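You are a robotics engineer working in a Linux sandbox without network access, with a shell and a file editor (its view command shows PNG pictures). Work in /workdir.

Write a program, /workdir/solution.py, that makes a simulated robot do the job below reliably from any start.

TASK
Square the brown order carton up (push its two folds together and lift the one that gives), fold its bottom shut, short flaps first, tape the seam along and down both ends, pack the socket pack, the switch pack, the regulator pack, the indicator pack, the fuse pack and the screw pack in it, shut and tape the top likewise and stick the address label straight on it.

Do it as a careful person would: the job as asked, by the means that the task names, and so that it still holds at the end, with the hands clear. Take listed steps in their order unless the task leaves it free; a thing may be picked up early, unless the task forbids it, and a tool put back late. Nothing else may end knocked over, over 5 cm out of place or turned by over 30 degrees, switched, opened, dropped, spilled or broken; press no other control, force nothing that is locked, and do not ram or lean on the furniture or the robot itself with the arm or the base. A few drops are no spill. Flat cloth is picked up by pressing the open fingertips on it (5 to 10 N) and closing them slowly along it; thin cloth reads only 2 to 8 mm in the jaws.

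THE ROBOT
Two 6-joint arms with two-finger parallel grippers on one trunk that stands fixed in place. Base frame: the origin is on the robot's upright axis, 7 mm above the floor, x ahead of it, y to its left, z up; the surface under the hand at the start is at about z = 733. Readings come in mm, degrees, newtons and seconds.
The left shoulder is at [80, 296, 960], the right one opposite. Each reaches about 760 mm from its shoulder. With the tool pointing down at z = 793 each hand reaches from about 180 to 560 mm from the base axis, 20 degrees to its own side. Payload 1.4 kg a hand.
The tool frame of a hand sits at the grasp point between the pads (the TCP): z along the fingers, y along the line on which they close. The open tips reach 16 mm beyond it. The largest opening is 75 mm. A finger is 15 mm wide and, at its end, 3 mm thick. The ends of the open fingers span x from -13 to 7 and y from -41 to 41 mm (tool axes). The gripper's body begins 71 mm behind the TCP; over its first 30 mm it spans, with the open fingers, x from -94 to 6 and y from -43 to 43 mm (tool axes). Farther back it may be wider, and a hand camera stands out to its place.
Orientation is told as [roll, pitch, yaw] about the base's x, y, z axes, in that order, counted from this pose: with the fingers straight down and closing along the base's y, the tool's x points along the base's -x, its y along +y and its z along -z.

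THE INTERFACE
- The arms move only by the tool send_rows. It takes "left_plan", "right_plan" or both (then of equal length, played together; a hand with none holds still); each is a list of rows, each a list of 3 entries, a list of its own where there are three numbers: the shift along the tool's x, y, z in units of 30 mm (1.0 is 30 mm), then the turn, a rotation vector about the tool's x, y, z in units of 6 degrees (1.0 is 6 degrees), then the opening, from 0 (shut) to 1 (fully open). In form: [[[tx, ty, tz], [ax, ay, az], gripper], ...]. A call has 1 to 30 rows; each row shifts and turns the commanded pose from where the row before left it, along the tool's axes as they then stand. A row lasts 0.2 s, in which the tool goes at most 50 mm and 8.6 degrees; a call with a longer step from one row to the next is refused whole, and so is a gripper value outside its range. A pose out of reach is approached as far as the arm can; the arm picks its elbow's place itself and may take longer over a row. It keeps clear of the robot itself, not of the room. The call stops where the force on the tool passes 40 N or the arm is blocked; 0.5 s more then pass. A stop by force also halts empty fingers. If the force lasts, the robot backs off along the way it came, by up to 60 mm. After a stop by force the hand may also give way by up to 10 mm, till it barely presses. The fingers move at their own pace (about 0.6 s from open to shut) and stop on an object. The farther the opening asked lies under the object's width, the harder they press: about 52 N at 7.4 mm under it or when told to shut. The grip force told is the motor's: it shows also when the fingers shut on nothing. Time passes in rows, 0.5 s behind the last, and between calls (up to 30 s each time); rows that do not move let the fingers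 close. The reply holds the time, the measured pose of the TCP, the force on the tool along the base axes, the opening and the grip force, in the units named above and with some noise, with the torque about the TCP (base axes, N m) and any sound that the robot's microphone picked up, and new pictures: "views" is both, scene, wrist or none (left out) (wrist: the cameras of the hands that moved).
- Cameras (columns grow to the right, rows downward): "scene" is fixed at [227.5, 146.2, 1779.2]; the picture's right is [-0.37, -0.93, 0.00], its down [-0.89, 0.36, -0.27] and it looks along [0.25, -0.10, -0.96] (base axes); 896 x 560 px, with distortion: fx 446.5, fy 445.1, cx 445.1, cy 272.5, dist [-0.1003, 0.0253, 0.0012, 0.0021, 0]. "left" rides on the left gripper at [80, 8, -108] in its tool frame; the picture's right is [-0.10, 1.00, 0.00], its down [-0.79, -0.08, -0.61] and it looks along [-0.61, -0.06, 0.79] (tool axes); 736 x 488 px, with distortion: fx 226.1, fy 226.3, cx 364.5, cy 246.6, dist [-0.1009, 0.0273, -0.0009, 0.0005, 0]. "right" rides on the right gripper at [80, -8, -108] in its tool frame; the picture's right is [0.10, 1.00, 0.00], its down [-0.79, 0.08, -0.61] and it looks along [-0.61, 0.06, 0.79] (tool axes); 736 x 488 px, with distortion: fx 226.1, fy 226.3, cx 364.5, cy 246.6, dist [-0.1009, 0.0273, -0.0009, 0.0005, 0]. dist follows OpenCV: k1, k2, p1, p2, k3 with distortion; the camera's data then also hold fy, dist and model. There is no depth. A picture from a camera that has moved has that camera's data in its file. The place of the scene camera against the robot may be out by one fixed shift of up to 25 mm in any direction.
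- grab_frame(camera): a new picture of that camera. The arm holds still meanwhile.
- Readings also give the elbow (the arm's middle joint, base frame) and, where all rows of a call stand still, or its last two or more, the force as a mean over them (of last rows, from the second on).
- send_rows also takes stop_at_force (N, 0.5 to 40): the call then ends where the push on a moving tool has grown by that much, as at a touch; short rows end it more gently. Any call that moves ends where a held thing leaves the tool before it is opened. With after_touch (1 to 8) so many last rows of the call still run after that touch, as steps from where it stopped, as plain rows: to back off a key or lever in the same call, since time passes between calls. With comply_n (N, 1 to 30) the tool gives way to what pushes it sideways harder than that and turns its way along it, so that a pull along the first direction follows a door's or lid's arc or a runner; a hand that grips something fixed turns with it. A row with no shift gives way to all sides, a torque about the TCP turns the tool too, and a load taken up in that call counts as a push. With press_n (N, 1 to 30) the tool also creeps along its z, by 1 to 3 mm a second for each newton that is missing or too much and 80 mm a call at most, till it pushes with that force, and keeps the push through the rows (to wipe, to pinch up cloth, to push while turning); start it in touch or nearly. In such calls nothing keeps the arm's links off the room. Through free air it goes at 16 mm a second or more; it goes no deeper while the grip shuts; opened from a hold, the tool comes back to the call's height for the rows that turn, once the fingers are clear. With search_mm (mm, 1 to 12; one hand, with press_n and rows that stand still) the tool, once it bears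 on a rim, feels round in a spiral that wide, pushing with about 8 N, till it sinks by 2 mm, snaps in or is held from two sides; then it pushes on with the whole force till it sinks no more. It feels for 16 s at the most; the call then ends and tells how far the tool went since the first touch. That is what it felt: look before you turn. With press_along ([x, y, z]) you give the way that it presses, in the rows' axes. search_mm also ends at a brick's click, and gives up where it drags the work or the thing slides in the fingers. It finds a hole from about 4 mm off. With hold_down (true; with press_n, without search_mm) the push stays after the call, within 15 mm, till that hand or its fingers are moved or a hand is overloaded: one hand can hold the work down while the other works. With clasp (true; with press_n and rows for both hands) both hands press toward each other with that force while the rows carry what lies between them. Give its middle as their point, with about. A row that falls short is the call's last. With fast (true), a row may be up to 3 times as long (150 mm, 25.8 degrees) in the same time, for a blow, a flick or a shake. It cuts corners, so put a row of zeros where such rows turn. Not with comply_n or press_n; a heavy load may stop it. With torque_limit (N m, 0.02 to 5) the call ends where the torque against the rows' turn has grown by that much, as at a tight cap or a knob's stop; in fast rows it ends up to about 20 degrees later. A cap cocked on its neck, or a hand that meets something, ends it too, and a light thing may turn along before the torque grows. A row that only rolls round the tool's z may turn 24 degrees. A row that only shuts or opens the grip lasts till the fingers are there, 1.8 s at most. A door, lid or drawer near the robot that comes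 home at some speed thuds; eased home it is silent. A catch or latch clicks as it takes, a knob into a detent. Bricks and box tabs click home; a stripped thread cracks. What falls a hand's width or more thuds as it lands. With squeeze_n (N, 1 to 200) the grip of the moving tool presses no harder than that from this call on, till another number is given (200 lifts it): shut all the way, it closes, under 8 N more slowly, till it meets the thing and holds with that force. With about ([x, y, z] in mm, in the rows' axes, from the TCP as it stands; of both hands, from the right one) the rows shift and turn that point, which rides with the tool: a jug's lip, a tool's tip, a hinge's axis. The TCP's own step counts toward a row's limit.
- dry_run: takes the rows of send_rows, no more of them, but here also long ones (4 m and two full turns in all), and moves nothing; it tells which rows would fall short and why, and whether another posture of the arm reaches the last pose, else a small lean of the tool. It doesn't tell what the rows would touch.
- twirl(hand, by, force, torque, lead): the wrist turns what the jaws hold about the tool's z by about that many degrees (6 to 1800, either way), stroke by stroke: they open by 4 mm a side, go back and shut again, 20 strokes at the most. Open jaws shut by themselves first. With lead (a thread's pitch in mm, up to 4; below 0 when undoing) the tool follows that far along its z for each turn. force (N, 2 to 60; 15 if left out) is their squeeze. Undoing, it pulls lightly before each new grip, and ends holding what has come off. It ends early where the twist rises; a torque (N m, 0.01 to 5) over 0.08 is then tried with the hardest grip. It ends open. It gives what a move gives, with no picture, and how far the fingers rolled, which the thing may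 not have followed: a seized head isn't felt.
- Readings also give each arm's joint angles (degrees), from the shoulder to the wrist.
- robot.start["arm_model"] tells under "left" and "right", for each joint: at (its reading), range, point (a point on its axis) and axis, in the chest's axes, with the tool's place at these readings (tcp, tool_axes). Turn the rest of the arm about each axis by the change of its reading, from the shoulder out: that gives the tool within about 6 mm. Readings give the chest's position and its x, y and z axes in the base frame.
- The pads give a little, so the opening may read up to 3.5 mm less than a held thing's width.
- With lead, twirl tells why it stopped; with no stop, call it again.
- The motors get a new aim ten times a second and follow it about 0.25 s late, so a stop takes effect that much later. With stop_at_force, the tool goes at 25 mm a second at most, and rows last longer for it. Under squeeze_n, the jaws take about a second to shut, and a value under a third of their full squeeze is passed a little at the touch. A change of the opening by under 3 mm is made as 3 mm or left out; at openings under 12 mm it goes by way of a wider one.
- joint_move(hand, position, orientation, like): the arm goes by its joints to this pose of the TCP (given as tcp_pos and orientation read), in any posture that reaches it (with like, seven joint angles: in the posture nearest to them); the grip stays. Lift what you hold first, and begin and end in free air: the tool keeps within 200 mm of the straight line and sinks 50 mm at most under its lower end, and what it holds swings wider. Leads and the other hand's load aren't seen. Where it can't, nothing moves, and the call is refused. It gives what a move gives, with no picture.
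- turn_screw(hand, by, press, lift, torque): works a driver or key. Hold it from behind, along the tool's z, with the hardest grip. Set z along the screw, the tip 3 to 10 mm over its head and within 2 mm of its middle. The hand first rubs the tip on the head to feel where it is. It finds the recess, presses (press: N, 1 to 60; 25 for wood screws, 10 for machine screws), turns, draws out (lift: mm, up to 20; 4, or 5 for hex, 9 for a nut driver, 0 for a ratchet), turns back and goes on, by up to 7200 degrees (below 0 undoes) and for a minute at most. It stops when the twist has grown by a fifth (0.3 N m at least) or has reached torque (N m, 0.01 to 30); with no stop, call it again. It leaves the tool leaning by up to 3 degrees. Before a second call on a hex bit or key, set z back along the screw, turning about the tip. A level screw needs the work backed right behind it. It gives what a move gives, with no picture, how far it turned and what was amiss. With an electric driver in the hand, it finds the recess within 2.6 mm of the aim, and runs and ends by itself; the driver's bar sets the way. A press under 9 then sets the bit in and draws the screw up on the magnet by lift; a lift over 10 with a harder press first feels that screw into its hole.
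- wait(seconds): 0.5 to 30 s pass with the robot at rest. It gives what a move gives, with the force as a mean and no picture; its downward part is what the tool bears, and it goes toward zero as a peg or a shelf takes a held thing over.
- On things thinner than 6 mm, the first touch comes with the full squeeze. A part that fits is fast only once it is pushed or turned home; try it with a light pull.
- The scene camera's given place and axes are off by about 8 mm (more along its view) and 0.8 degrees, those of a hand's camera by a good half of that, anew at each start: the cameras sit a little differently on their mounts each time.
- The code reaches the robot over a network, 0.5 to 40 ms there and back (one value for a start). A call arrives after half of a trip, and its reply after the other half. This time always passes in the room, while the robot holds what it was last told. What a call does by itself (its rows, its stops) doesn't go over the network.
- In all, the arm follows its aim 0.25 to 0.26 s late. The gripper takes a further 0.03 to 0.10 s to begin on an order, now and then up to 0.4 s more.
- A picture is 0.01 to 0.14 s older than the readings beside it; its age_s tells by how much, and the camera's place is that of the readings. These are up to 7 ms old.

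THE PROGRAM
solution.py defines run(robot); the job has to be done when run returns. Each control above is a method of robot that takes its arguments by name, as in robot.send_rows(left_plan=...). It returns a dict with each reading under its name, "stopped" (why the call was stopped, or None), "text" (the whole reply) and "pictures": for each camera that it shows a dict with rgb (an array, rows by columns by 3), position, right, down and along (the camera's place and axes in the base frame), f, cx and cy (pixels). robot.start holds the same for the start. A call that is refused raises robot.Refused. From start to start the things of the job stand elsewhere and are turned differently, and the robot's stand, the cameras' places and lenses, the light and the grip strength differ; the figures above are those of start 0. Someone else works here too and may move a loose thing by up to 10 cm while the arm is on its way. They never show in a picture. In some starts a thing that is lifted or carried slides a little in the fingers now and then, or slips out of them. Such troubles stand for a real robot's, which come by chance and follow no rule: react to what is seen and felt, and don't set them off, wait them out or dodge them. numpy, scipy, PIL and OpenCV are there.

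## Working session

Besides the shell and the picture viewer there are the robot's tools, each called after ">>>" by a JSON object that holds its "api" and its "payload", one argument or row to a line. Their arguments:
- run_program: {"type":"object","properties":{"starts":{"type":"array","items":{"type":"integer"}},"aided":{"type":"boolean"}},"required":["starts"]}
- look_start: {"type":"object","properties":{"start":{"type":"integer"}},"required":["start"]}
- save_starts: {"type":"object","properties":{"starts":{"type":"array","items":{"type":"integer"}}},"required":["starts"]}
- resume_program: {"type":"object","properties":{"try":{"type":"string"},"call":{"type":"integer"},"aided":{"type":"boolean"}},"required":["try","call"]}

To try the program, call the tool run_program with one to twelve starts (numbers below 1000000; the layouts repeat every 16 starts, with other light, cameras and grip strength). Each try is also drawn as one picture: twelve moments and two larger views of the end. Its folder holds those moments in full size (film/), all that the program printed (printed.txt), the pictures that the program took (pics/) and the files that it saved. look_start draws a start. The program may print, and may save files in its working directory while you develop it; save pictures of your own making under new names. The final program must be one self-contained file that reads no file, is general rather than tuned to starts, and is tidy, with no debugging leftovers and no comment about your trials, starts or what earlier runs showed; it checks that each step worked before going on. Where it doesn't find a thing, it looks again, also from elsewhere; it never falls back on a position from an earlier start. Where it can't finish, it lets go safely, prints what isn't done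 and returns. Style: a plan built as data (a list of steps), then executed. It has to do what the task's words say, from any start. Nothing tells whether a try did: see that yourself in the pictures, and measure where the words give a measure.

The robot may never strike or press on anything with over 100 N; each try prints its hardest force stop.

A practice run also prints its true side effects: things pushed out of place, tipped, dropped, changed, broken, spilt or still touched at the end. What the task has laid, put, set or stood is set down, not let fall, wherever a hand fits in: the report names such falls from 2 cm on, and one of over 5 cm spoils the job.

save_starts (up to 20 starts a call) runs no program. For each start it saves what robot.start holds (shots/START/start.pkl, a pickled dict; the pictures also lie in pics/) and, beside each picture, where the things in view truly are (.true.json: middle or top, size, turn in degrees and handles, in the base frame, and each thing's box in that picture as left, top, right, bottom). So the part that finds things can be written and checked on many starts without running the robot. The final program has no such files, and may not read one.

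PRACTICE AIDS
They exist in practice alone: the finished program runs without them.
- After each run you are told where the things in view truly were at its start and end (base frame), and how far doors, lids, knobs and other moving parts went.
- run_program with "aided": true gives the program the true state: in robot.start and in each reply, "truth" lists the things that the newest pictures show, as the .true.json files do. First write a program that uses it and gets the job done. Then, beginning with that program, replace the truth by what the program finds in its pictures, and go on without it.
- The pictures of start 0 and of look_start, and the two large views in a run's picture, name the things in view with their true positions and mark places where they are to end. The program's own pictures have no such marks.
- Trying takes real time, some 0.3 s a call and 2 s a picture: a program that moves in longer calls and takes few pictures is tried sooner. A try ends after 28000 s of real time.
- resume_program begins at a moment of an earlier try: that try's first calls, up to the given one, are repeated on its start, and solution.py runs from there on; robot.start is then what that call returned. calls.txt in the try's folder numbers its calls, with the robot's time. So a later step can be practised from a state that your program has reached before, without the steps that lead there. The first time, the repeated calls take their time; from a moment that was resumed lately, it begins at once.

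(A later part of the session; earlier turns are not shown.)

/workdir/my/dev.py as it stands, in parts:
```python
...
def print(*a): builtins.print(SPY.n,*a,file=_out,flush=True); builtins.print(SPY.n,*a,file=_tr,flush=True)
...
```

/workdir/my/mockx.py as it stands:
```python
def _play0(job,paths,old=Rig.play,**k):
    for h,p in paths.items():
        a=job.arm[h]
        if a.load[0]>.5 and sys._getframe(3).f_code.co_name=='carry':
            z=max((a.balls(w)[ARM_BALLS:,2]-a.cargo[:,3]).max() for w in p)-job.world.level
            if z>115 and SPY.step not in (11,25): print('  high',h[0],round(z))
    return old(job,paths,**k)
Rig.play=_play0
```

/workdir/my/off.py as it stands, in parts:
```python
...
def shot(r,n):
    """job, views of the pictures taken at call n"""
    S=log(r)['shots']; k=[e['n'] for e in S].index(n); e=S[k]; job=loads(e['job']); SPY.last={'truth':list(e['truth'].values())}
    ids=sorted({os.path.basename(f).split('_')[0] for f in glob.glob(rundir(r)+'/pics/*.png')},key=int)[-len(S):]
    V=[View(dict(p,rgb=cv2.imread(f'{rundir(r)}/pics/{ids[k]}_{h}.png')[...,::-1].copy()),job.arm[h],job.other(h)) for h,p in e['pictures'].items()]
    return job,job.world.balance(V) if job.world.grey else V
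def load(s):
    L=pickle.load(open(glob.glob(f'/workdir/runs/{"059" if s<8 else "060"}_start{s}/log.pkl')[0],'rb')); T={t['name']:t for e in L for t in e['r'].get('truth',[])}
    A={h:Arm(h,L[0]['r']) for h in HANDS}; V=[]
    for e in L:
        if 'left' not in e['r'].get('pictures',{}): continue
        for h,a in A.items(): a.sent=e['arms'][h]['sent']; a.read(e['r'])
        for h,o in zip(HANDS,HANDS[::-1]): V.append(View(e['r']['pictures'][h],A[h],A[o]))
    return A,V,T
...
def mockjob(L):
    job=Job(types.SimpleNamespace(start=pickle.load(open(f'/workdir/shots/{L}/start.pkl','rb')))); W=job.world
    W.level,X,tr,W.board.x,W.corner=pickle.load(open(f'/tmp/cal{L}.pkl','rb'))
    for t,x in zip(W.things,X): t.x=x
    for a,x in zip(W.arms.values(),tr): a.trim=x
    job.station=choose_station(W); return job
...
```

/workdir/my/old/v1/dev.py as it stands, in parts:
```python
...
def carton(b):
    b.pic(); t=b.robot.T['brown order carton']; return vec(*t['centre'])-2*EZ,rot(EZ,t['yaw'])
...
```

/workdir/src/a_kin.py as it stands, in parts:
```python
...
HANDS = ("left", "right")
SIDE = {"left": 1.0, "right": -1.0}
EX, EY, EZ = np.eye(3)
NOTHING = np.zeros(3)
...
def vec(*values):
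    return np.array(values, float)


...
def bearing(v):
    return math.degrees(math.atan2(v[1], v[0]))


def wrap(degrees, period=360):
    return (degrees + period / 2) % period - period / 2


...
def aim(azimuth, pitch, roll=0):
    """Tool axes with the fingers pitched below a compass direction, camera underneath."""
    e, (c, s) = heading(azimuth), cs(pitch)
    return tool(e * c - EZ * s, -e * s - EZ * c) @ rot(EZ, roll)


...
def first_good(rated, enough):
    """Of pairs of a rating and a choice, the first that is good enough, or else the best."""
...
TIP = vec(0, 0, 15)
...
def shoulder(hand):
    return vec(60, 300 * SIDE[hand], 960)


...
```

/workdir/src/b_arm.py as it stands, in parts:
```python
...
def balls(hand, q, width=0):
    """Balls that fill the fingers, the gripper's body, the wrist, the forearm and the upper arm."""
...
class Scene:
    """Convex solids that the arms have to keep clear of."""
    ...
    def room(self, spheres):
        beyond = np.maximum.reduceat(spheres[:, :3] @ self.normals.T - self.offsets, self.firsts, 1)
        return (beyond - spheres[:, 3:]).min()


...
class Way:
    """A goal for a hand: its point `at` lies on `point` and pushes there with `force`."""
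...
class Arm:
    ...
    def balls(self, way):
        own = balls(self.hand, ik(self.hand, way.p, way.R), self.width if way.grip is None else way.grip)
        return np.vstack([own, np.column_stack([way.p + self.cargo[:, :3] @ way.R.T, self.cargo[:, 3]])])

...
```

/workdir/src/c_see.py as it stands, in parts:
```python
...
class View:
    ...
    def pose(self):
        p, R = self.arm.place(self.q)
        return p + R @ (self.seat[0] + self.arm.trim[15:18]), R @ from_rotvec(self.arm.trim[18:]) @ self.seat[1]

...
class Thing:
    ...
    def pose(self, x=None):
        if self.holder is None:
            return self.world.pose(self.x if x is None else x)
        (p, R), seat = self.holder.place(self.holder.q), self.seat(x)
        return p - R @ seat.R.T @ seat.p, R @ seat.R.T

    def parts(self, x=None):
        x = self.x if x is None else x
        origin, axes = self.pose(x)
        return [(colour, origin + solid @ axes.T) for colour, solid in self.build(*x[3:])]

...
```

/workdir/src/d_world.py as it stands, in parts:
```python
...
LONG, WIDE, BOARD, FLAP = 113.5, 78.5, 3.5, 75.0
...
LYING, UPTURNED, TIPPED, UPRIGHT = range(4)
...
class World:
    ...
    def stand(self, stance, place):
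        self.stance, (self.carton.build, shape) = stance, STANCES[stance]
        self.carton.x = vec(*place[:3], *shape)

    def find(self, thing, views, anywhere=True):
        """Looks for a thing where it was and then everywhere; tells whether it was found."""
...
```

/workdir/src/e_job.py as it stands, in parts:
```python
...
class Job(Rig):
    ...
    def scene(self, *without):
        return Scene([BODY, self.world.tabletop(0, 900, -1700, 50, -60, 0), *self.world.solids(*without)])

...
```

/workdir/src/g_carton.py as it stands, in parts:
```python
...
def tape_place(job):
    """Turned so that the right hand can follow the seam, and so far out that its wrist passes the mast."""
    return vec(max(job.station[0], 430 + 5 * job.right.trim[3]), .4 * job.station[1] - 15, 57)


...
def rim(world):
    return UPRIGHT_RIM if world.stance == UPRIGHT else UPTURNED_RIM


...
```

>>> {"api": "run_program", "payload": {
  "starts": [103,108],
  "aided": true
}}

```text
start 103: the program ran to its end; ended at 493 s after 182 calls; force stops 0; side effects: none; picture: runs/092_start103/film.png
truly, at the start (base frame, mm): brown order carton middle [314.0, 146.0, 734.0], turned -55.0 degrees; socket pack middle [158.0, 512.0, 754.0], turned -73.0 degrees; brown order carton inside top [276.0, 119.0, 811.0], turned -55.0 degrees; switch pack middle [406.0, 405.0, 754.0], turned -135.0 degrees; regulator pack middle [310.0, 585.0, 753.0], turned 178.0 degrees; indicator pack middle [225.0, 329.0, 746.0], turned -134.0 degrees; fuse pack middle [532.0, 191.0, 748.0], turned 92.0 degrees; screw pack middle [502.0, 482.0, 747.0], turned 4.0 degrees; address label middle [589.0, -313.0, 808.0], turned -112.0 degrees; brown order carton back bottom flap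 middle [327.0, -29.0, 743.0], turned to 0.0 degrees (shut 90.0, open 0.0); brown order carton front bottom flap middle [240.0, 93.0, 734.0], turned to 0.0 degrees (shut 90.0, open 0.0); brown order carton back wall middle [401.0, 24.0, 743.0], turned to 178.0 degrees (shut 90.0, open 0.0); brown order carton left bottom flap middle [222.0, 124.0, 741.0], turned to 0.0 degrees (shut 90.0, open 0.0); brown order carton left wall middle [294.0, 175.0, 741.0], turned to 2.0 degrees (shut 90.0, open 0.0); brown order carton left top flap middle [365.0, 225.0, 741.0], turned to 0.0 degrees (shut 90.0, open 0.0); brown order carton back top flap middle [475.0, 77.0, 743.0], turned to 0.0 degrees (shut 90.0, open 0.0)
truly, at the end (base frame, mm): brown order carton middle [403.0, -71.0, 861.0], turned -36.0 degrees; socket pack middle [158.0, 512.0, 754.0], turned -73.0 degrees; brown order carton inside top [448.0, -8.0, 908.0], turned -36.0 degrees; switch pack middle [498.0, 582.0, 754.0], turned -147.0 degrees; regulator pack middle [310.0, 585.0, 753.0], turned 178.0 degrees; indicator pack middle [340.0, 723.0, 746.0], turned 147.0 degrees; fuse pack middle [417.0, 655.0, 748.0], turned 134.0 degrees; screw pack middle [502.0, 482.0, 747.0], turned 4.0 degrees; address label middle [589.0, -313.0, 808.0], turned -112.0 degrees; brown order carton front bottom flap middle [421.0, -46.0, 937.0], turned to 53.3 degrees (shut 90.0, open 0.0); brown order carton left bottom flap middle [389.0, 31.0, 909.0], turned to 92.6 degrees (shut 90.0, open 0.0); brown order carton left wall middle [359.0, 55.0, 861.0], turned to 87.4 degrees (shut 90.0, open 0.0); brown order carton back bottom flap middle [480.0, 25.0, 937.0], turned to 53.3 degrees (shut 90.0, open 0.0); brown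 order carton right bottom flap middle [511.0, -52.0, 909.0], turned to 93.1 degrees (shut 90.0, open 0.0); brown order carton back wall middle [498.0, 50.0, 861.0], turned to 92.6 degrees (shut 90.0, open 0.0); brown order carton left top flap middle [359.0, 55.0, 774.0], turned to -0.0 degrees (shut 90.0, open 0.0)
truly, parts that move: brown order carton back bottom flap turns from 90 (shut) to 0 (open) degrees: 0 at the start, -1 to 90.4 on the way, 53.3 at the end; brown order carton front bottom flap turns from 90 (shut) to 0 (open) degrees: 0 at the start, 0 to 90.4 on the way, 53.3 at the end; brown order carton back wall turns from 90 (shut) to 0 (open) degrees: 178 at the start, 45 to 178 on the way, 92.6 at the end; brown order carton left bottom flap turns from 90 (shut) to 0 (open) degrees: 0 at the start, 0 to 152.5 on the way, 92.6 at the end; brown order carton left wall turns from 90 (shut) to 0 (open) degrees: 2 at the start, 2 to 135 on the way, 87.4 at the end; brown order carton left top flap turns from 90 (shut) to 0 (open) degrees: 0 at the start, 0 to 0 on the way, -0 at the end; brown order carton back top flap turns from 90 (shut) to 0 (open) degrees: 0 at the start, 0 to 1.1 on the way, 1.1 at the end; brown order carton front top flap turns from 90 (shut) to 0 (open) degrees: 0 at the start, 0 to 1.1 on the way, 0.9 at the end

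start 108: the program ran to its end; ended at 459 s after 179 calls; force stops 0; side effects: none; picture: runs/092_start108/film.png
truly, at the start (base frame, mm): brown order carton middle [356.0, 48.0, 746.0], turned -82.0 degrees; socket pack middle [352.0, 236.0, 766.0], turned 82.0 degrees; brown order carton inside top [310.0, 42.0, 823.0], turned -82.0 degrees; switch pack middle [344.0, 477.0, 766.0], turned -52.0 degrees; regulator pack middle [481.0, 269.0, 765.0], turned -144.0 degrees; indicator pack middle [505.0, 408.0, 758.0], turned 131.0 degrees; fuse pack middle [632.0, 131.0, 760.0], turned -121.0 degrees; screw pack middle [595.0, 283.0, 759.0], turned 53.0 degrees; address label middle [628.0, -434.0, 819.0], turned -87.0 degrees; brown order carton back bottom flap middle [286.0, -113.0, 755.0], turned to 0.0 degrees (shut 90.0, open 0.0); brown order carton front bottom flap middle [266.0, 35.0, 746.0], turned to 0.0 degrees (shut 90.0, open 0.0); brown order carton back wall middle [377.0, -100.0, 755.0], turned to 178.0 degrees (shut 90.0, open 0.0); brown order carton left bottom flap middle [265.0, 71.0, 753.0], turned to 0.0 degrees (shut 90.0, open 0.0); brown order carton left wall middle [352.0, 83.0, 753.0], turned to 2.0 degrees (shut 90.0, open 0.0); brown order carton back top flap middle [467.0, -88.0, 755.0], turned to 0.0 degrees (shut 90.0, open 0.0); brown order carton front top flap middle [447.0, 61.0, 746.0], turned to 0.0 degrees (shut 90.0, open 0.0)
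truly, at the end (base frame, mm): brown order carton middle [376.0, -66.0, 873.0], turned -34.0 degrees; socket pack middle [510.0, 506.0, 766.0], turned -66.0 degrees; brown order carton inside top [419.0, -2.0, 920.0], turned -34.0 degrees; switch pack middle [344.0, 477.0, 766.0], turned -52.0 degrees; regulator pack middle [456.0, 596.0, 765.0], turned -144.0 degrees; indicator pack middle [505.0, 408.0, 758.0], turned 131.0 degrees; fuse pack middle [352.0, 601.0, 760.0], turned -45.0 degrees; screw pack middle [336.0, 377.0, 759.0], turned -75.0 degrees; address label middle [628.0, -434.0, 819.0], turned -87.0 degrees; brown order carton front bottom flap middle [393.0, -41.0, 949.0], turned to 53.3 degrees (shut 90.0, open 0.0); brown order carton left bottom flap middle [359.0, 35.0, 922.0], turned to 90.6 degrees (shut 90.0, open 0.0); brown order carton left wall middle [328.0, 58.0, 873.0], turned to 87.4 degrees (shut 90.0, open 0.0); brown order carton back bottom flap middle [450.0, 33.0, 949.0], turned to 53.3 degrees (shut 90.0, open 0.0); brown order carton right bottom flap middle [484.0, -44.0, 921.0], turned to 92.5 degrees (shut 90.0, open 0.0); brown order carton back wall middle [467.0, 58.0, 873.0], turned to 92.6 degrees (shut 90.0, open 0.0); brown order carton left top flap middle [328.0, 58.0, 786.0], turned to -0.0 degrees (shut 90.0, open 0.0)
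truly, parts that move: brown order carton back bottom flap turns from 90 (shut) to 0 (open) degrees: 0 at the start, 0 to 90.4 on the way, 53.3 at the end; brown order carton front bottom flap turns from 90 (shut) to 0 (open) degrees: 0 at the start, 0 to 90.3 on the way, 53.3 at the end; brown order carton back wall turns from 90 (shut) to 0 (open) degrees: 178 at the start, 45 to 178 on the way, 92.6 at the end; brown order carton left bottom flap turns from 90 (shut) to 0 (open) degrees: 0 at the start, 0 to 148.4 on the way, 90.6 at the end; brown order carton left wall turns from 90 (shut) to 0 (open) degrees: 2 at the start, 2 to 135 on the way, 87.4 at the end; brown order carton back top flap turns from 90 (shut) to 0 (open) degrees: 0 at the start, -0.1 to 0 on the way, 0 at the end; brown order carton front top flap turns from 90 (shut) to 0 (open) degrees: 0 at the start, 0 to 1.1 on the way, 1 at the end; brown order carton left top flap turns from 90 (shut) to 0 (open) degrees: 0 at the start, 0 to 0 on the way, -0 at the end
```

View /workdir/runs/091_start103/film.png

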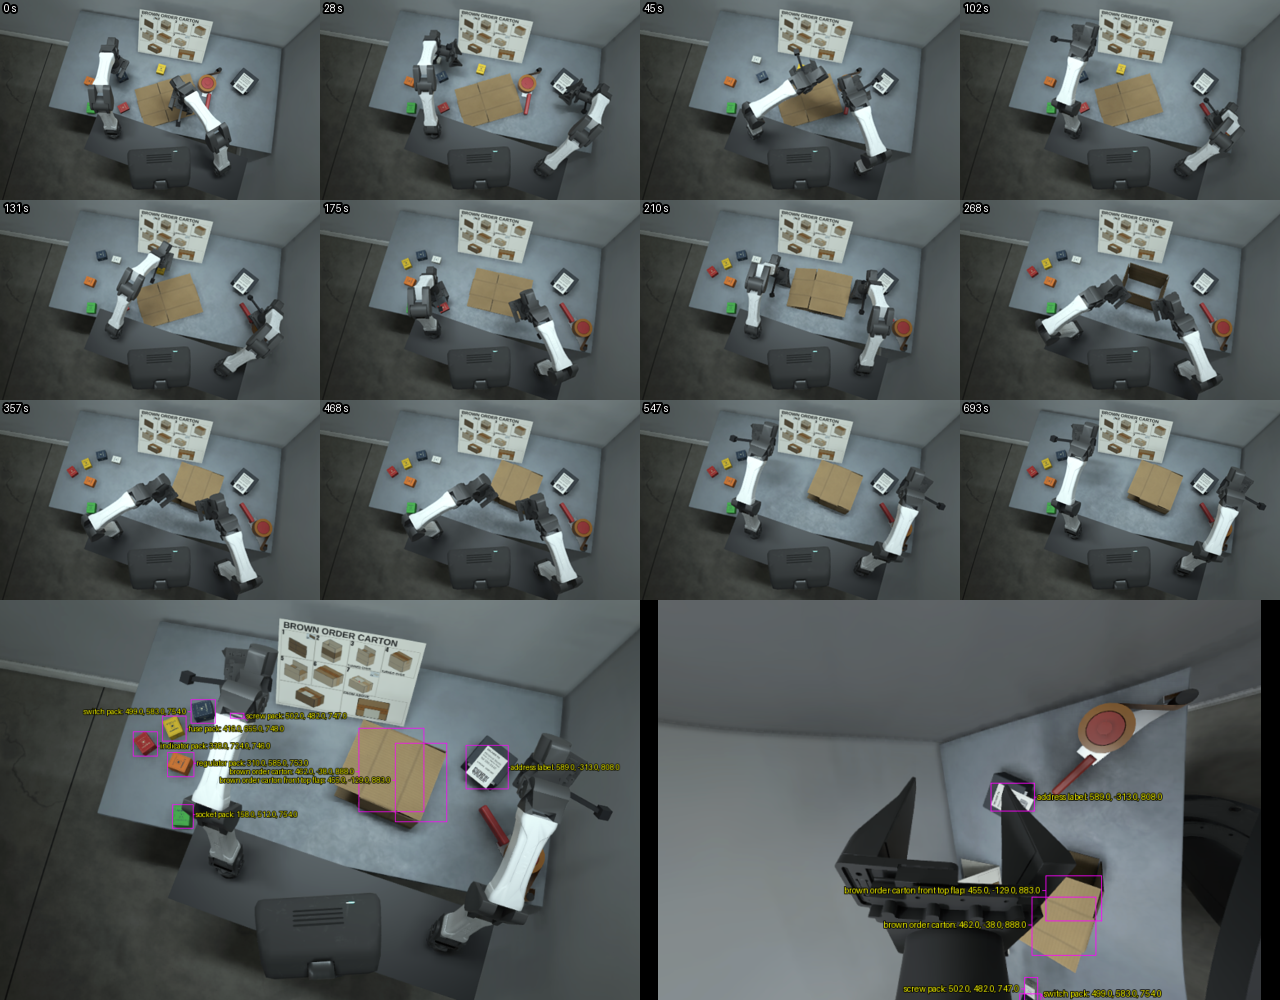

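```bash
cd /workdir && awk '$2=="=="{s=$3} s>=6&&s<=9' runs/092_start103/trace.txt | grep -v " fold " | cut -c1-150; echo; awk '$2=="=="{s=$3} s==4' runs/092_start108/out.txt | cut -c1-150; paste <(sed -n 138,165p runs/091_start103/calls.txt) <(sed -n 138,165p runs/092_start103/calls.txt); ls runs/091_start103/pics | sed -n '100,125p' | tr '\n' ' '
```

```text
112 == 6 stand the carton bottom up t259 real 265
114    span 227 lw90
115    turned [1 -0 -0] [-1 0 -2] [429 135 878] [423 -89 878] turn 90
119    see carton [426 26 -1 93 0 -0 0 -0] d [1 0 -1] 0.64 err [1 2 0] lw91
119 == 7 set the carton for the bottom flaps t284 real 287
134    held [3 3] [150 151] lw91 lb152 rb153
138    see carton [425 27 -2 93 91 90 0 -0] d [-1 1 -1] 0.60 err [2 3 -1] lw91 lb93 rb94
138 == 9 turn the carton for the bottom seam t343 real 348
142    see carton [445 -1 25 92 90 90 0 -0] d [6 4 -5] 0.59 err [1 4 -1] lw90 lb93 rb93
142   !ease -17 [(array([517, 109, 898]), 40), (array([314, 15, 898]), 28)]
142   !route left 4 (0, 1) [67, -17] [517 109 898]
143 turn the carton for the bottom seam: the left hand is held up
155    see carton [459 27 10 91 90 90 0 -0] d [14 28 -15] 0.55 err [3 -2 -1] lw88 lb93
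155    see tape [437 -385 -131] d [-1 -2 1] 0.64  
155    see label [590 -311 -22] d [0 -1 0] 0.80 err [0 -1 -0] 
155    see socket [157 512 -72] d [1 -0 1] 0.72 err [0 -1 1] 
155    see switch [496 585 34] d [0 1 0] 0.86 err [0 0 0] 
155    see regulator [309 586 1] d [0 0 1] 0.78 err [1 -0 3] 
155    see indicator [338 724 -32] d [2 -1 1] 0.77 err [0 -1 1] 
155    see fuse [415 657 -43] d [-4 -3 2] 0.83 err [-0 0 2] 
155    see screw [500 484 5] d [0 1 -0] 0.83 err [-0 0 0] 
159    see carton [444 -2 27 91 90 90 0 -0] d [5 3 -3] 0.55 err [3 2 -2] lw87 lb93 rb93
159   !ease -10 [(array([512, 111, 898]), 40), (array([313, 10, 898]), 28)]
159   !route left 4 (0, 7, 1) [67, -10] [512 111 898]
163    see carton [418 -7 59 91 90 90 0 -0] d [-17 1 -1] 0.56 err [1 2 2] lw87 lb93 rb93
167    see carton [447 -5 57 90 90 90 0 -0] d [-2 0 -0] 0.53 err [-0 0 2] lw87 lb93 rb93

68 == 4 bring the packs within reach t167 real 174
68   stage fuse pack [634 128 -121] [360 600 -45]
73    took fuse pack miss [5 -1 1] width 47.3 held err [-1 5 2]
75    down [-0 2 -1] held err [0 6 -2]
78   draw screw pack [753 -269 55]
78 bring the packs within reach: the screw pack is hemmed in
90    see screw [597 279 53] d [-157 548 -2] 0.68 err [-1 -1 -0] 
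90   stage screw pack [597 279 53] [342 376 -75]
95    took screw pack miss [-1 1 -3] width 54.3 held err [-2 -3 -2]
98    down [-1 0 -3] held err [-1 1 -6]
138 357.4 s send_rows	138 343.3 s send_rows
139 358.1 s send_rows	139 347.0 s send_rows
140 362.4 s send_rows	140 353.2 s send_rows
141 363.2 s send_rows	141 360.0 s send_rows
142 365.1 s send_rows	142 360.7 s send_rows
143 365.8 s send_rows	143 364.8 s send_rows
144 368.7 s send_rows	144 365.5 s send_rows
145 369.4 s send_rows	145 366.9 s send_rows
146 370.7 s send_rows	146 367.6 s joint_move
147 371.4 s send_rows	147 368.4 s joint_move
148 372.2 s joint_move	148 371.9 s send_rows
149 372.9 s joint_move	149 372.6 s send_rows
150 375.9 s send_rows	150 376.8 s send_rows
151 376.7 s send_rows	151 377.5 s send_rows
152 380.8 s send_rows	152 379.4 s send_rows
153 381.5 s send_rows	153 380.1 s send_rows
154 383.4 s send_rows	154 382.8 s send_rows
155 384.2 s send_rows	155 383.6 s send_rows
156 386.9 s send_rows	156 396.2 s send_rows
157 387.6 s send_rows	157 401.8 s send_rows
158 400.6 s send_rows	158 408.8 s send_rows
159 401.8 s send_rows	159 409.5 s send_rows
160 403.1 s send_rows	160 414.2 s send_rows
161 404.3 s send_rows	161 419.8 s send_rows
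162 405.4 s send_rows	162 423.2 s send_rows
163 406.6 s send_rows	163 423.9 s send_rows
164 407.7 s send_rows	164 428.6 s send_rows
165 408.9 s send_rows	165 433.3 s send_rows
164_right.png 169_left.json 169_left.png 169_right.json 169_right.png 171_left.json 171_left.png 171_right.json 171_right.png 173_left.json 173_left.png 173_right.json 173_right.png 175_left.json 175_left.png 175_right.json 175_right.png 181_left.json 181_left.png 181_right.json 181_right.png 184_left.json 184_left.png 184_right.json 184_right.png 186_left.json 
```

```bash
cd /workdir/my && cat > pc1.py <<'E'
from off import *
job,V=shot('092_start103',142); W=job.world; carton=W.carton; W.find(carton,V)
print(W.board.x,W.corner,job.station,tape_place(job),carton.x,W.level)
start=carton.x[:3].copy(); end=tape_place(job); out,half=EX,WIDE; grip=4
def pinch(hand, spot, pitch, slant, twist):
    def way(t, off, push=0):
        origin, axes = W.pose(start + (end - start) * t)
        normal = SIDE[hand] * axes @ out
        point = origin + axes @ spot + (half + 3 + off) * normal + (rim(W) - 18) * EZ
        turn = np.clip(wrap(bearing(point - shoulder(hand)) - bearing(-normal)), -slant, slant)
        return Way(point, aim(bearing(-normal) + turn, pitch, twist), TIP, 0, -push * normal)
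    return [way(0, 30), way(0, 0), *(way(t, 0, grip) for t in np.linspace(0, 1, 5)), way(1, 0), way(1, 30)]
sc=job.scene(carton); cs_=Scene([s for _,s in carton.parts()])
for spot in (45,70,90):
  for o in [*itertools.product((13,), (44, 56,66), (0, 90, -90)),*itertools.product((28, 40,55), (38, 50,62), (0,))]:
    r=[]
    for h in HANDS:
        ways=pinch(h,spot*EY,*o); a=job.arm[h]
        r+=[min(map(a.slack,ways)),min(sc.room(a.balls(w)[4:]) for w in ways),min(cs_.room(a.balls(w)[4:]) for w in ways)]
    print(spot,o,vec(*r))
E
python3 pc1.py; for L in $(seq 0 15); do python3 - <<E
import pickle,numpy as np
l,X,tr,b,c=pickle.load(open('/tmp/cal$L.pkl','rb')); print($L,np.round(b),np.round(c))
E
done; cat mock.py | head -70
```

```text
[628 172 9] [84 790 6] [425 25 0] [439 -5 57] [445 -1 25 92 90 90 0 -0] 737.808986663632
45 (13, 44, 0) [-44 2 -12 3 60 30]
45 (13, 44, 90) [-61 -26 -7 -6 20 25]
45 (13, 44, -90) [-49 -39 -4 -5 18 48]
45 (13, 56, 0) [2 -31 -11 3 60 30]
45 (13, 56, 90) [-52 -19 -13 -6 20 25]
45 (13, 56, -90) [-16 -47 -4 -5 18 48]
45 (13, 66, 0) [7 2 -12 3 60 30]
45 (13, 66, 90) [-37 -1 -12 -6 20 25]
45 (13, 66, -90) [7 -45 -7 -5 18 48]
45 (28, 38, 0) [-32 -3 -13 17 62 13]
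45 (28, 50, 0) [-15 -31 -14 17 62 13]
45 (28, 62, 0) [21 -8 -15 17 62 13]
45 (40, 38, 0) [-23 4 -15 30 63 -1]
45 (40, 50, 0) [-7 -23 -18 30 63 -1]
45 (40, 62, 0) [19 -1 -16 30 63 -1]
45 (55, 38, 0) [-15 18 -16 45 67 -15]
45 (55, 50, 0) [-5 -1 -20 45 67 -15]
45 (55, 62, 0) [14 10 -16 45 67 -15]
70 (13, 44, 0) [-47 -1 -0 -6 52 28]
70 (13, 44, 90) [-54 -27 8 -8 20 22]
70 (13, 44, -90) [-44 -29 6 -6 15 47]
70 (13, 56, 0) [-7 -21 4 -6 52 28]
70 (13, 56, 90) [-53 -12 7 -8 20 22]
70 (13, 56, -90) [-20 -43 10 -6 15 47]
70 (13, 66, 0) [6 5 -4 -6 52 28]
70 (13, 66, 90) [-49 6 6 -8 20 22]
70 (13, 66, -90) [7 -42 5 -6 15 47]
70 (28, 38, 0) [-35 -5 -10 16 48 12]
70 (28, 50, 0) [-10 -28 -11 16 48 12]
70 (28, 62, 0) [21 -2 -8 16 48 12]
70 (40, 38, 0) [-24 -5 -14 29 49 -1]
70 (40, 50, 0) [0 -17 -15 29 49 -1]
70 (40, 62, 0) [22 5 -14 29 49 -1]
70 (55, 38, 0) [-17 8 -13 44 56 -15]
70 (55, 50, 0) [4 2 -13 44 56 -15]
70 (55, 62, 0) [18 16 -10 44 56 -15]
90 (13, 44, 0) [-50 -14 11 -9 43 27]
90 (13, 44, 90) [-45 -29 21 -10 20 18]
90 (13, 44, -90) [-45 -23 17 -7 9 46]
90 (13, 56, 0) [-13 -12 10 -9 43 27]
90 (13, 56, 90) [-64 -7 16 -10 20 18]
90 (13, 56, -90) [-26 -41 17 -7 9 46]
90 (13, 66, 0) [6 8 13 -9 43 27]
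90 (13, 66, 90) [-61 11 17 -10 20 18]
90 (13, 66, -90) [7 -38 21 -7 9 46]
90 (28, 38, 0) [-38 -8 -1 10 37 11]
90 (28, 50, 0) [-9 -22 -2 10 37 11]
90 (28, 62, 0) [21 2 -3 10 37 11]
90 (40, 38, 0) [-26 -6 -11 28 38 -1]
90 (40, 50, 0) [1 -12 -10 28 38 -1]
90 (40, 62, 0) [24 9 -14 28 38 -1]
90 (55, 38, 0) [-16 -3 -16 43 49 -14]
90 (55, 50, 0) [6 6 -14 43 49 -14]
90 (55, 62, 0) [21 20 -13 43 49 -14]
0 [ 688. -132.    0.] [251. 676.  -2.]
1 [748. -32.   0.] [285. 646.  -0.]
2 [692.  16.  -6.] [298. 771.  -6.]
3 [668. -32.   0.] [221. 666.  -2.]
4 [696. 148.   9.] [182. 800.   5.]
5 [720. 204.  12.] [198. 818.   8.]
6 [680.  20.   6.] [204. 678.   2.]
7 [624. 168.   9.] [ 86. 798.   6.]
8 [684. -76.  -6.] [297. 720.  -6.]
9 [668. -80.  -3.] [220. 636.  -2.]
10 [768.  16.   0.] [359. 715.  -4.]
11 [788. 228.   9.] [248. 812.   7.]
12 [716. -92.   6.] [246. 685.   2.]
13 [748. 124.   3.] [238. 776.   3.]
14 [736.  84.   0.] [370. 762.  -5.]
15 [688. 140.   6.] [162. 802.   4.]
"""Flow mock: beliefs are true, arms follow their goals."""
import sys,os,pickle,resource,time
src=open('/workdir/solution.py').read()
for L in [int(a) for a in sys.argv[1:]]:
    os.makedirs(f'/tmp/mock{L}',exist_ok=True); os.chdir(f'/tmp/mock{L}')
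    exec(compile(src,'/workdir/solution.py','exec')); STATES=[]; TRIES=1; VERBOSE=os.environ.get('V')
    def to_rpy(R): M=R@DOWN; return [bearing((M[2,2],M[2,1])),-math.degrees(math.asin(np.clip(M[2,0],-1,1))),bearing(M[:,0])]
    class Mock:
        class Refused(Exception): pass
        def __init__(s): s.start=pickle.load(open(f'/workdir/shots/{L}/start.pkl','rb')); s.r=dict(s.start,stopped=None,text='',pictures={}); s.r.pop('truth',0); s.start=dict(s.r)
        def send_rows(s,**k):
            for h,a in SPY.job.arm.items():
                for t,r,g in k.get(h+'_plan',[]):
                    assert np.linalg.norm(t)*30<=50 and np.linalg.norm(r)*6<=8.6; s.r[h+'_grip_width']=g*75
                if h+'_plan' in k:
                    q=a.q_goal+(ik(h,*a.sent)-a.q_goal)*FLEX/(1+FLEX); p,R=fk(h,q)
                    if h=='right' and norm(a.goal.force)>14: p=p+10*unit(a.goal.force)
                    s.r[h+'_tcp_pos'],s.r[h+'_orientation']=p.tolist(),to_rpy(R); n=len(k[h+'_plan'])
            return s.wait(.2*n+.5)
        def wait(s,seconds): s.r['time']+=seconds; SPY.job.heard='rip,'*18+'snap'; return dict(s.r)
        def joint_move(s,**k): return s.wait(1)
    def _survey(W,views):
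        W.level,X,tr,W.board.x,W.corner=pickle.load(open(f'/tmp/cal{L}.pkl','rb'))
        for t,x in zip(W.things,X): t.x=x
        for a,x in zip(W.arms.values(),tr): a.trim=x
    World.survey=_survey; World.find=lambda *a,**k:True; World.balance=lambda s,v:v; holds=lambda *a:True; refine=lambda *a,**k:1; note=lambda *a:0; cover=lambda *a,**k:0; lies_inside=lambda *a:True; _offs=itertools.cycle((20,-20,0)); off_middle=lambda j,p,v:next(_offs) if SLOTS[p.name][2]>40 else 0; label_pose=lambda *a:NOTHING
    Job.shoot=lambda s,*h:(s.pictures(h),list(h))[1]
    if os.path.exists('/workdir/my/mockx.py'): exec(open('/workdir/my/mockx.py').read())
    def _play(job,paths,old=Rig.play,**k):
        if SPY.step:
            W=job.world; S={'body':Scene([BODY]),'wall':Scene(W.solids()[:1]),'table':Scene([W.tabletop(0,900,-1700,0,-60,0)]),**{t.name:Scene([s for _,s in t.parts()]) for t in W.things+[W.board] if not t.holder and not(t is W.carton and make_plan()[SPY.step][1] in(fold_flaps,square_up,bring_carton,roll_over))}}; worst={}
            for i in range(max(map(len,paths.values()))):
                B={h:a.balls(paths[h][min(i,len(paths[h])-1)] if h in paths else a.goal) for h,a in job.arm.items()}
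                v={'hands':apart(*B.values())-10}
                for h in paths:
                    w=paths[h][min(i,len(paths[h])-1)]; q=job.arm[h].joints(w); v[h[0]+'-guard']=job.arm[h].leeway(q+job.arm[h].strain(q,w),w.grip)
                    for n,sc in S.items():
                        if sc.room(B[h][4:ARM_BALLS])<2: j=min(range(4,ARM_BALLS),key=lambda j:sc.room(B[h][j:j+1])); v[f'{h[0]}{j}-{n}']=sc.room(B[h][j:j+1])
                for n,x in v.items(): worst[n]=min(worst.get(n,99),x)
            bad={n:round(x) for n,x in worst.items() if x<2 and n not in('r6-tape gun','r7-tape gun','l4-carton')}
            seen=job.__dict__.setdefault('bad',{}); bad={n:x for n,x in bad.items() if x<seen.get((SPY.step,n),9)-2}; seen.update({(SPY.step,n):x for n,x in bad.items()})
            if bad: print('  !near',*['%s %d'%k for k in sorted(bad.items(),key=lambda k:k[1])[:3]])
        return old(job,paths,**k)
    Rig.play=_play
    try: run(Mock())
    finally:
        step=''; builtins.print('--- layout',L); shown=0
        for l in open('out.txt'):
            l=l.rstrip().split(' ',1)[1]
            if l.startswith('=='): step=l.split()[1]
            if (os.environ.get('V') or not l.startswith(('== ','   ','  stage')) or step=='end') and shown<int(os.environ.get('N',30)): builtins.print(step,l[:170]); shown+=1
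```

```bash
cd /workdir/my && cat > pc2.py <<'E'
from off import *
for L in (7,3,0,15,11):
  job=mockjob(L); W=job.world; carton=W.carton; W.things=[carton,W.feeder]
  for stance in (UPTURNED,UPRIGHT):
    W.stand(stance,job.station); carton.x[4:6]=90; sc=job.scene(carton); tp=tape_place(job); row=[]
    for dx in (0,-25):
     row=[]
     for yaw in (20,26,32,38,44,50):
      x=vec(tp[0]+dx,tp[1],yaw); carton.x[:3]=x; own=Scene([s for _,s in carton.parts()]); res=[]
      for out,half,spots in ((EY, LONG, (-25 * EX, NOTHING, 25 * EX,-45*EX)),(EX, WIDE, (45 * EY, 20 * EY, 70 * EY,88*EY))):
        def pinch(hand, spot, pitch, slant, twist):
            def way(off, push=0):
                origin, axes = W.pose(x)
                normal = SIDE[hand] * axes @ out
                point = origin + axes @ spot + (half + 3 + off) * normal + (rim(W) - 18) * EZ
                turn = np.clip(wrap(bearing(point - shoulder(hand)) - bearing(-normal)), -slant, slant)
                return Way(point, aim(bearing(-normal) + turn, pitch, twist), TIP, 0, -push * normal)
            return [way(22), way(0, 4)]
        def ease(h,s,o):
            w=pinch(h,s,*o); return min(job.ease(h,w,sc),own.room(job.arm[h].balls(w[1])[4:])+10)
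        opts=[*itertools.product((13,), (20, 32, 44, 56,66), (0, 90, -90)),*itertools.product((28, 20, 40), (25, 38, 50,62), (0,))]
        res.append(max(min(max(ease(h,s,o) for o in opts) for h in HANDS) for s in spots))
      row.append('%d:%s'%(yaw,vec(*res)))
     print(L,stance,dx,tp,*row)
E
python3 pc2.py
```

```text
7 1 0 [436 -3 57] 20:[42 -3] 26:[42 15] 32:[35 18] 38:[34 30] 44:[31 30] 50:[31 30]
7 1 -25 [436 -3 57] 20:[42 14] 26:[37 18] 32:[33 24] 38:[35 29] 44:[31 30] 50:[31 29]
7 3 0 [436 -3 57] 20:[35 -3] 26:[34 15] 32:[28 18] 38:[22 29] 44:[21 29] 50:[21 27]
7 3 -25 [436 -3 57] 20:[33 14] 26:[33 16] 32:[33 23] 38:[28 23] 44:[24 20] 50:[21 19]
3 1 0 [437 -11 57] 20:[42 18] 26:[42 23] 32:[35 29] 38:[35 30] 44:[31 30] 50:[31 30]
3 1 -25 [437 -11 57] 20:[42 19] 26:[38 23] 32:[33 27] 38:[35 29] 44:[31 30] 50:[31 29]
3 3 0 [437 -11 57] 20:[42 18] 26:[34 23] 32:[33 28] 38:[34 29] 44:[31 29] 50:[31 27]
3 3 -25 [437 -11 57] 20:[33 19] 26:[33 23] 32:[33 25] 38:[34 25] 44:[28 21] 50:[25 19]
0 1 0 [425 -11 57] 20:[42 19] 26:[42 24] 32:[35 30] 38:[35 30] 44:[31 30] 50:[31 30]
0 1 -25 [425 -11 57] 20:[42 19] 26:[34 24] 32:[33 26] 38:[36 29] 44:[29 30] 50:[25 29]
0 3 0 [425 -11 57] 20:[40 19] 26:[33 24] 32:[33 27] 38:[35 29] 44:[31 30] 50:[31 28]
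0 3 -25 [425 -11 57] 20:[33 19] 26:[33 24] 32:[32 25] 38:[31 23] 44:[28 22] 50:[21 22]
15 1 0 [425 3 57] 20:[42 18] 26:[42 22] 32:[34 28] 38:[34 30] 44:[31 30] 50:[31 30]
15 1 -25 [425 3 57] 20:[41 18] 26:[33 22] 32:[33 26] 38:[33 28] 44:[29 30] 50:[26 30]
15 3 0 [425 3 57] 20:[21 18] 26:[16 22] 32:[16 27] 38:[21 29] 44:[27 30] 50:[24 28]
15 3 -25 [425 3 57] 20:[21 18] 26:[20 22] 32:[16 25] 38:[20 25] 44:[26 22] 50:[14 21]
11 1 0 [458 -11 57] 20:[42 17] 26:[36 22] 32:[34 29] 38:[36 31] 44:[31 31] 50:[31 36]
11 1 -25 [458 -11 57] 20:[42 18] 26:[42 23] 32:[35 30] 38:[36 31] 44:[31 30] 50:[31 30]
11 3 0 [458 -11 57] 20:[42 18] 26:[42 22] 32:[34 29] 38:[34 30] 44:[31 30] 50:[31 29]
11 3 -25 [458 -11 57] 20:[42 18] 26:[35 23] 32:[33 28] 38:[35 30] 44:[31 29] 50:[31 27]
```

```bash
cd /workdir/my && cat > pc3.py <<'E'
from off import *
for L in (7,3,15,11):
  job=mockjob(L); W=job.world; carton=W.carton; W.things=[carton,W.feeder]
  for stance in (UPTURNED,UPRIGHT):
    W.stand(stance,job.station); carton.x[4:6]=90; sc=job.scene(carton); tp=tape_place(job); row=[]
    for yaw in (25,30,35,40):
      x=vec(tp[0]+6,tp[1],yaw); res=[]
      for out,half,spots,start,end in ((EY, LONG, (-25 * EX, NOTHING, 25 * EX),job.station,x),(EX, WIDE, (45 * EY, 20 * EY, 70 * EY),x,tp)):
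        def pinch(hand, spot, pitch, slant, twist):
            def way(t,off, push=0):
                origin, axes = W.pose(start+(end-start)*t)
                normal = SIDE[hand] * axes @ out
                point = origin + axes @ spot + (half + 3 + off) * normal + (rim(W) - 18) * EZ
                turn = np.clip(wrap(bearing(point - shoulder(hand)) - bearing(-normal)), -slant, slant)
                return Way(point, aim(bearing(-normal) + turn, pitch, twist), TIP, 0, -push * normal)
            return [way(0,25),way(0,0,4),way(.5,0,4),way(1,0,4),way(1,25)]
        opts=[*itertools.product((13,), (20, 32, 44, 56), (0, 90, -90)),*itertools.product((28, 20), (25, 38, 50), (0,)),(13,64,0),(20,60,0)]
        def pair(s):
            r=[first_good(((job.ease(h,pinch(h,s,*o),sc),o) for o in opts),9) for h in HANDS]; return min(e for e,_ in r),(int(s.sum()),*[o for _,o in r])
        e,c=first_good(map(pair,spots),9); res.append('%d %s'%(e,str(c).replace(' ','')))
      print(L,stance,yaw,*res,sep='  ')
E
python3 pc3.py
```

```text
7  1  25  10 (-25,(13,20,0),(13,32,0))  0 (70,(13,64,0),(28,25,0))
7  1  30  15 (-25,(28,25,0),(13,32,0))  10 (45,(13,64,0),(13,20,0))
7  1  35  16 (-25,(28,25,0),(13,32,0))  10 (45,(13,56,0),(13,20,0))
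7  1  40  17 (-25,(28,25,0),(13,44,0))  10 (45,(13,56,0),(13,20,0))
7  3  25  20 (-25,(28,25,0),(28,25,0))  0 (70,(13,64,0),(28,25,0))
7  3  30  10 (-25,(28,25,0),(28,25,0))  17 (45,(13,64,0),(28,25,0))
7  3  35  16 (-25,(28,25,0),(28,38,0))  13 (45,(13,56,0),(28,25,0))
7  3  40  15 (-25,(28,25,0),(28,50,0))  19 (45,(13,56,0),(28,25,0))
3  1  25  11 (-25,(13,20,0),(13,32,0))  10 (45,(13,56,0),(13,20,0))
3  1  30  15 (-25,(28,25,0),(13,32,0))  10 (45,(13,56,0),(13,20,0))
3  1  35  15 (-25,(28,25,0),(13,32,0))  10 (45,(13,56,0),(13,20,0))
3  1  40  16 (-25,(28,25,0),(13,44,0))  10 (45,(13,44,0),(13,20,0))
3  3  25  12 (-25,(28,25,0),(13,32,0))  16 (45,(13,56,0),(28,25,0))
3  3  30  12 (-25,(28,25,0),(13,32,0))  16 (45,(13,56,0),(28,25,0))
3  3  35  12 (-25,(28,25,0),(13,32,0))  15 (45,(13,44,0),(28,25,0))
3  3  40  18 (-25,(28,25,0),(28,38,0))  15 (45,(13,44,0),(28,25,0))
15  1  25  11 (-25,(28,25,0),(13,20,0))  12 (45,(13,56,0),(13,20,0))
15  1  30  15 (-25,(28,25,0),(13,32,0))  12 (45,(13,56,0),(13,20,0))
15  1  35  14 (-25,(28,25,0),(13,32,0))  12 (45,(13,56,0),(13,20,0))
15  1  40  17 (-25,(28,25,0),(13,44,0))  12 (45,(13,44,0),(13,20,0))
15  3  25  11 (-25,(28,25,0),(20,60,0))  17 (45,(13,56,0),(28,25,0))
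15  3  30  9 (-25,(28,25,0),(13,32,90))  16 (45,(13,56,0),(28,25,0))
15  3  35  9 (-25,(28,25,0),(13,32,90))  18 (45,(13,56,0),(28,25,0))
15  3  40  13 (25,(28,25,0),(13,32,0))  16 (45,(13,44,0),(28,25,0))
11  1  25  18 (-25,(13,20,0),(13,32,0))  17 (45,(13,64,0),(13,20,0))
11  1  30  16 (-25,(13,20,0),(13,32,0))  15 (45,(13,56,0),(13,20,0))
11  1  35  9 (-25,(13,20,0),(13,32,0))  18 (45,(13,56,0),(13,20,0))
11  1  40  14 (-25,(13,20,0),(13,44,0))  15 (45,(13,44,0),(13,20,0))
11  3  25  18 (-25,(28,25,0),(13,32,0))  16 (45,(13,56,0),(28,25,0))
11  3  30  16 (-25,(28,25,0),(13,32,0))  15 (45,(13,56,0),(28,25,0))
11  3  35  16 (-25,(28,25,0),(13,32,0))  18 (45,(13,56,0),(28,25,0))
11  3  40  14 (-25,(28,25,0),(13,44,0))  15 (45,(13,44,0),(28,25,0))
```

```bash
cd /workdir && for d in runs/08[3-7]_* runs/092*; do awk -v r=${d##*/} '$2=="=="{s=$3} /!ease|!route|!limit/{print r, "step"s, $0}' $d/trace.txt; done | grep -E "(ease( left| right)? -|route (left|right) -|limit)" | sed -E 's/_start/:/; s/array//g' | cut -c1-130 | sort -k2,2V | head -90
```

```text
083:42 step4 89   !limit left [-7 86 21 38 67 -29] [712 336 747]
083:42 step4 90   !limit left [-7 86 21 38 67 -29] [712 336 747]
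084:7 step4 181   !limit left [-33 76 20 81 69 -79] [520 568 802]
084:7 step4 221   !limit left [-37 81 11 86 57 -88] [519 573 799]
084:9 step4 155   !limit left [-48 35 107 67 43 -132] [341 443 827]
084:9 step4 156   !limit left [-46 36 109 63 43 -130] [344 436 818]
084:9 step4 157   !limit left [-44 42 113 50 42 -127] [350 421 769]
084:9 step4 158   !limit left [-44 42 113 50 42 -127] [350 421 769]
084:9 step4 159   !limit left [-48 34 106 67 45 -132] [341 443 827]
084:9 step4 160   !limit left [-41 31 105 67 48 -122] [349 425 839]
085:58 step4 80   !limit left [-7 90 12 42 67 -29] [715 332 747]
085:58 step4 81   !limit left [-7 90 12 42 67 -29] [715 332 747]
085:58 step4 82   !limit left [-8 83 21 38 66 -30] [712 334 759]
086:75 step4 80   !ease left -3
086:75 step4 82   !ease left -3
087:63 step4 67   !limit left [-21 73 20 72 75 -57] [578 474 822]
087:75 step4 103   !ease left -3
087:75 step4 105   !ease left -3
087:75 step4 77   !limit left [-26 85 20 33 98 6] [659 608 769]
087:75 step4 78   !limit left [-26 85 20 33 98 6] [659 608 769]
083:47 step6 121   !limit left [-4 25 112 39 11 -120] [455 174 916]
083:26 step9 184   !route right -4 (0, 3, 10, 1) [18, 66] [181 -202 1128]
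083:41 step9 156   !route right -4 (0, 3, 11, 1) [27, 65] [178 -204 1126]
083:43 step9 156   !route right -1 (0, 2, 12, 1) [32, 67] [209 -193 1143]
085:57 step9 175   !route right -3 (0, 3, 11, 1) [29, 66] [179 -203 1127]
085:59 step9 165   !route right -2 (0, 3, 13, 1) [32, 67] [211 -189 1143]
086:63 step9 131   !route right -3 (0, 3, 9, 1) [15, 66] [185 -196 1136]
086:64 step9 169   !route right -2 (0, 3, 4, 1) [20, 65] [176 -205 1125]
086:64 step9 173   !route right -5 (0, 3, 10, 1) [17, 66] [182 -204 1125]
086:75 step9 167   !route right -1 (0, 2, 13, 1) [32, 67] [212 -190 1144]
087:63 step9 133   !route right -4 (0, 3, 9, 1) [16, 66] [186 -196 1137]
087:65 step9 227   !route right -1 (0, 3, 10, 1) [14, 67] [205 -194 1137]
087:75 step9 203   !route right -2 (0, 3, 13, 1) [32, 67] [211 -191 1143]
087:89 step9 161   !route right -3 (0, 3, 11, 1) [29, 65] [178 -204 1126]
092:103 step9 142   !ease -17 [(([517, 109, 898]), 40), (([314, 15, 898]), 28)]
092:103 step9 159   !ease -10 [(([512, 111, 898]), 40), (([313, 10, 898]), 28)]
083:46 step12 344   !ease -121 [(([480, 122, 906]), 40), (([304, -16, 906]), 13)]
083:46 step12 345   !limit left [10 66 26 98 38 -103] [512 104 906]
083:46 step12 346   !limit left [10 61 30 94 40 -97] [517 120 931]
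085:60 step12 251   !ease -118 [(([527, 63, 907]), 13), (([349, -72, 907]), 13)]
085:60 step12 252   !limit left [11 80 4 93 15 -91] [545 41 907]
085:60 step12 254   !limit left [13 70 11 88 21 -84] [546 46 962]
086:71 step12 256   !ease -43 [(([524, 76, 898]), 13), (([345, -55, 898]), 13)]
085:52 step17 338   !limit left [-33 70 20 85 94 94] [511 548 851]
086:68 step17 309   !limit left [-21 70 15 85 93 -78] [525 530 852]
085:57 step19 373   !limit left [-10 76 17 80 91 84] [590 339 805]
085:57 step19 375   !limit left [-9 73 13 83 91 84] [590 339 825]
085:53 step20 372   !limit left [-6 72 18 86 90 86] [586 307 834]
085:53 step20 373   !limit left [-6 57 21 81 90 86] [610 309 971]
085:53 step20 378   !limit left [-6 72 18 86 89 86] [586 306 849]
085:53 step20 383   !limit left [-7 72 18 86 90 86] [586 306 849]
085:53 step20 384   !limit left [-7 73 21 83 90 86] [586 307 840]
085:53 step20 387   !limit left [-6 73 18 86 90 86] [586 306 849]
083:22 step23 437   !route right -1 (0, 3, 4, 1) [25, 66] [177 -206 1136]
083:22 step23 441   !route right -5 (0, 3, 12, 1) [32, 67] [184 -202 1136]
083:22 step23 445   !route right -1 (0, 2, 13, 1) [32, 67] [188 -202 1136]
083:26 step23 476   !route right -2 (0, 3, 4, 1) [29, 66] [177 -206 1128]
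083:26 step23 480   !route right -5 (0, 3, 12, 1) [32, 67] [183 -204 1128]
083:26 step23 484   !route right -4 (0, 2, 12, 1) [32, 67] [188 -203 1128]
083:29 step23 427   !route right -2 (0, 3, 4, 1) [25, 66] [177 -206 1137]
083:29 step23 431   !route right -5 (0, 3, 11, 1) [32, 67] [183 -202 1137]
083:29 step23 435   !route right -3 (0, 2, 12, 1) [32, 67] [188 -202 1137]
083:30 step23 477   !route right -2 (0, 3, 4, 1) [20, 66] [177 -206 1137]
083:30 step23 481   !route right -4 (0, 3, 11, 1) [32, 67] [182 -203 1137]
083:30 step23 485   !route right -2 (0, 2, 12, 1) [32, 67] [188 -203 1137]
083:34 step23 429   !route right -5 (0, 3, 11, 1) [30, 67] [177 -206 1144]
083:34 step23 433   !route right -2 (0, 2, 12, 1) [32, 67] [188 -203 1144]
083:41 step23 427   !route right -5 (0, 3, 12, 1) [32, 66] [177 -206 1126]
083:42 step23 437   !route right -2 (0, 3, 4, 1) [29, 66] [177 -206 1128]
083:42 step23 441   !route right -5 (0, 3, 12, 1) [32, 67] [182 -203 1128]
083:42 step23 445   !route right -5 (0, 2, 12, 1) [32, 67] [188 -203 1128]
083:43 step23 443   !route right -2 (0, 2, 12, 1) [32, 67] [205 -194 1143]
083:45 step23 411   !route right -2 (0, 2, 13, 1) [9, 67] [183 -202 1137]
083:45 step23 415   !route right -2 (0, 3, 4, 1) [26, 66] [177 -206 1137]
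083:45 step23 419   !route right -5 (0, 3, 11, 1) [32, 67] [181 -205 1137]
083:45 step23 423   !route right -1 (0, 2, 12, 1) [32, 67] [188 -203 1137]
083:47 step23 453   !route right -1 (0, 2, 13, 1) [32, 67] [192 -195 1137]
083:48 step23 431   !route right -2 (0, 3, 4, 1) [29, 66] [177 -206 1126]
083:48 step23 435   !route right -6 (0, 3, 11, 1) [32, 66] [181 -206 1126]
083:48 step23 439   !route right -4 (0, 2, 13, 1) [32, 67] [187 -205 1126]
085:49 step23 479   !route right -5 (0, 3, 9, 1) [15, 66] [176 -205 1137]
085:50 step23 428   !route right -1 (0, 3, 4, 1) [20, 67] [177 -206 1144]
085:50 step23 432   !route right -4 (0, 3, 11, 1) [32, 67] [183 -203 1144]
085:51 step23 445   !route right -7 (0, 3, 10, 1) [24, 66] [176 -205 1134]
085:52 step23 421   !route right -2 (0, 3, 4, 1) [32, 67] [184 -201 1143]
085:52 step23 425   !route right -5 (0, 3, 12, 1) [32, 67] [189 -200 1143]
085:53 step23 440   !route right -2 (0, 3, 13, 1) [32, 67] [184 -199 1138]
085:54 step23 420   !route right -1 (0, 3, 4, 1) [22, 66] [177 -206 1137]
085:54 step23 424   !route right -5 (0, 3, 12, 1) [32, 67] [185 -202 1137]
085:55 step23 400   !ease -3 [(([495, 96, 826]), 40), (([287, 15, 826]), 28)]
```

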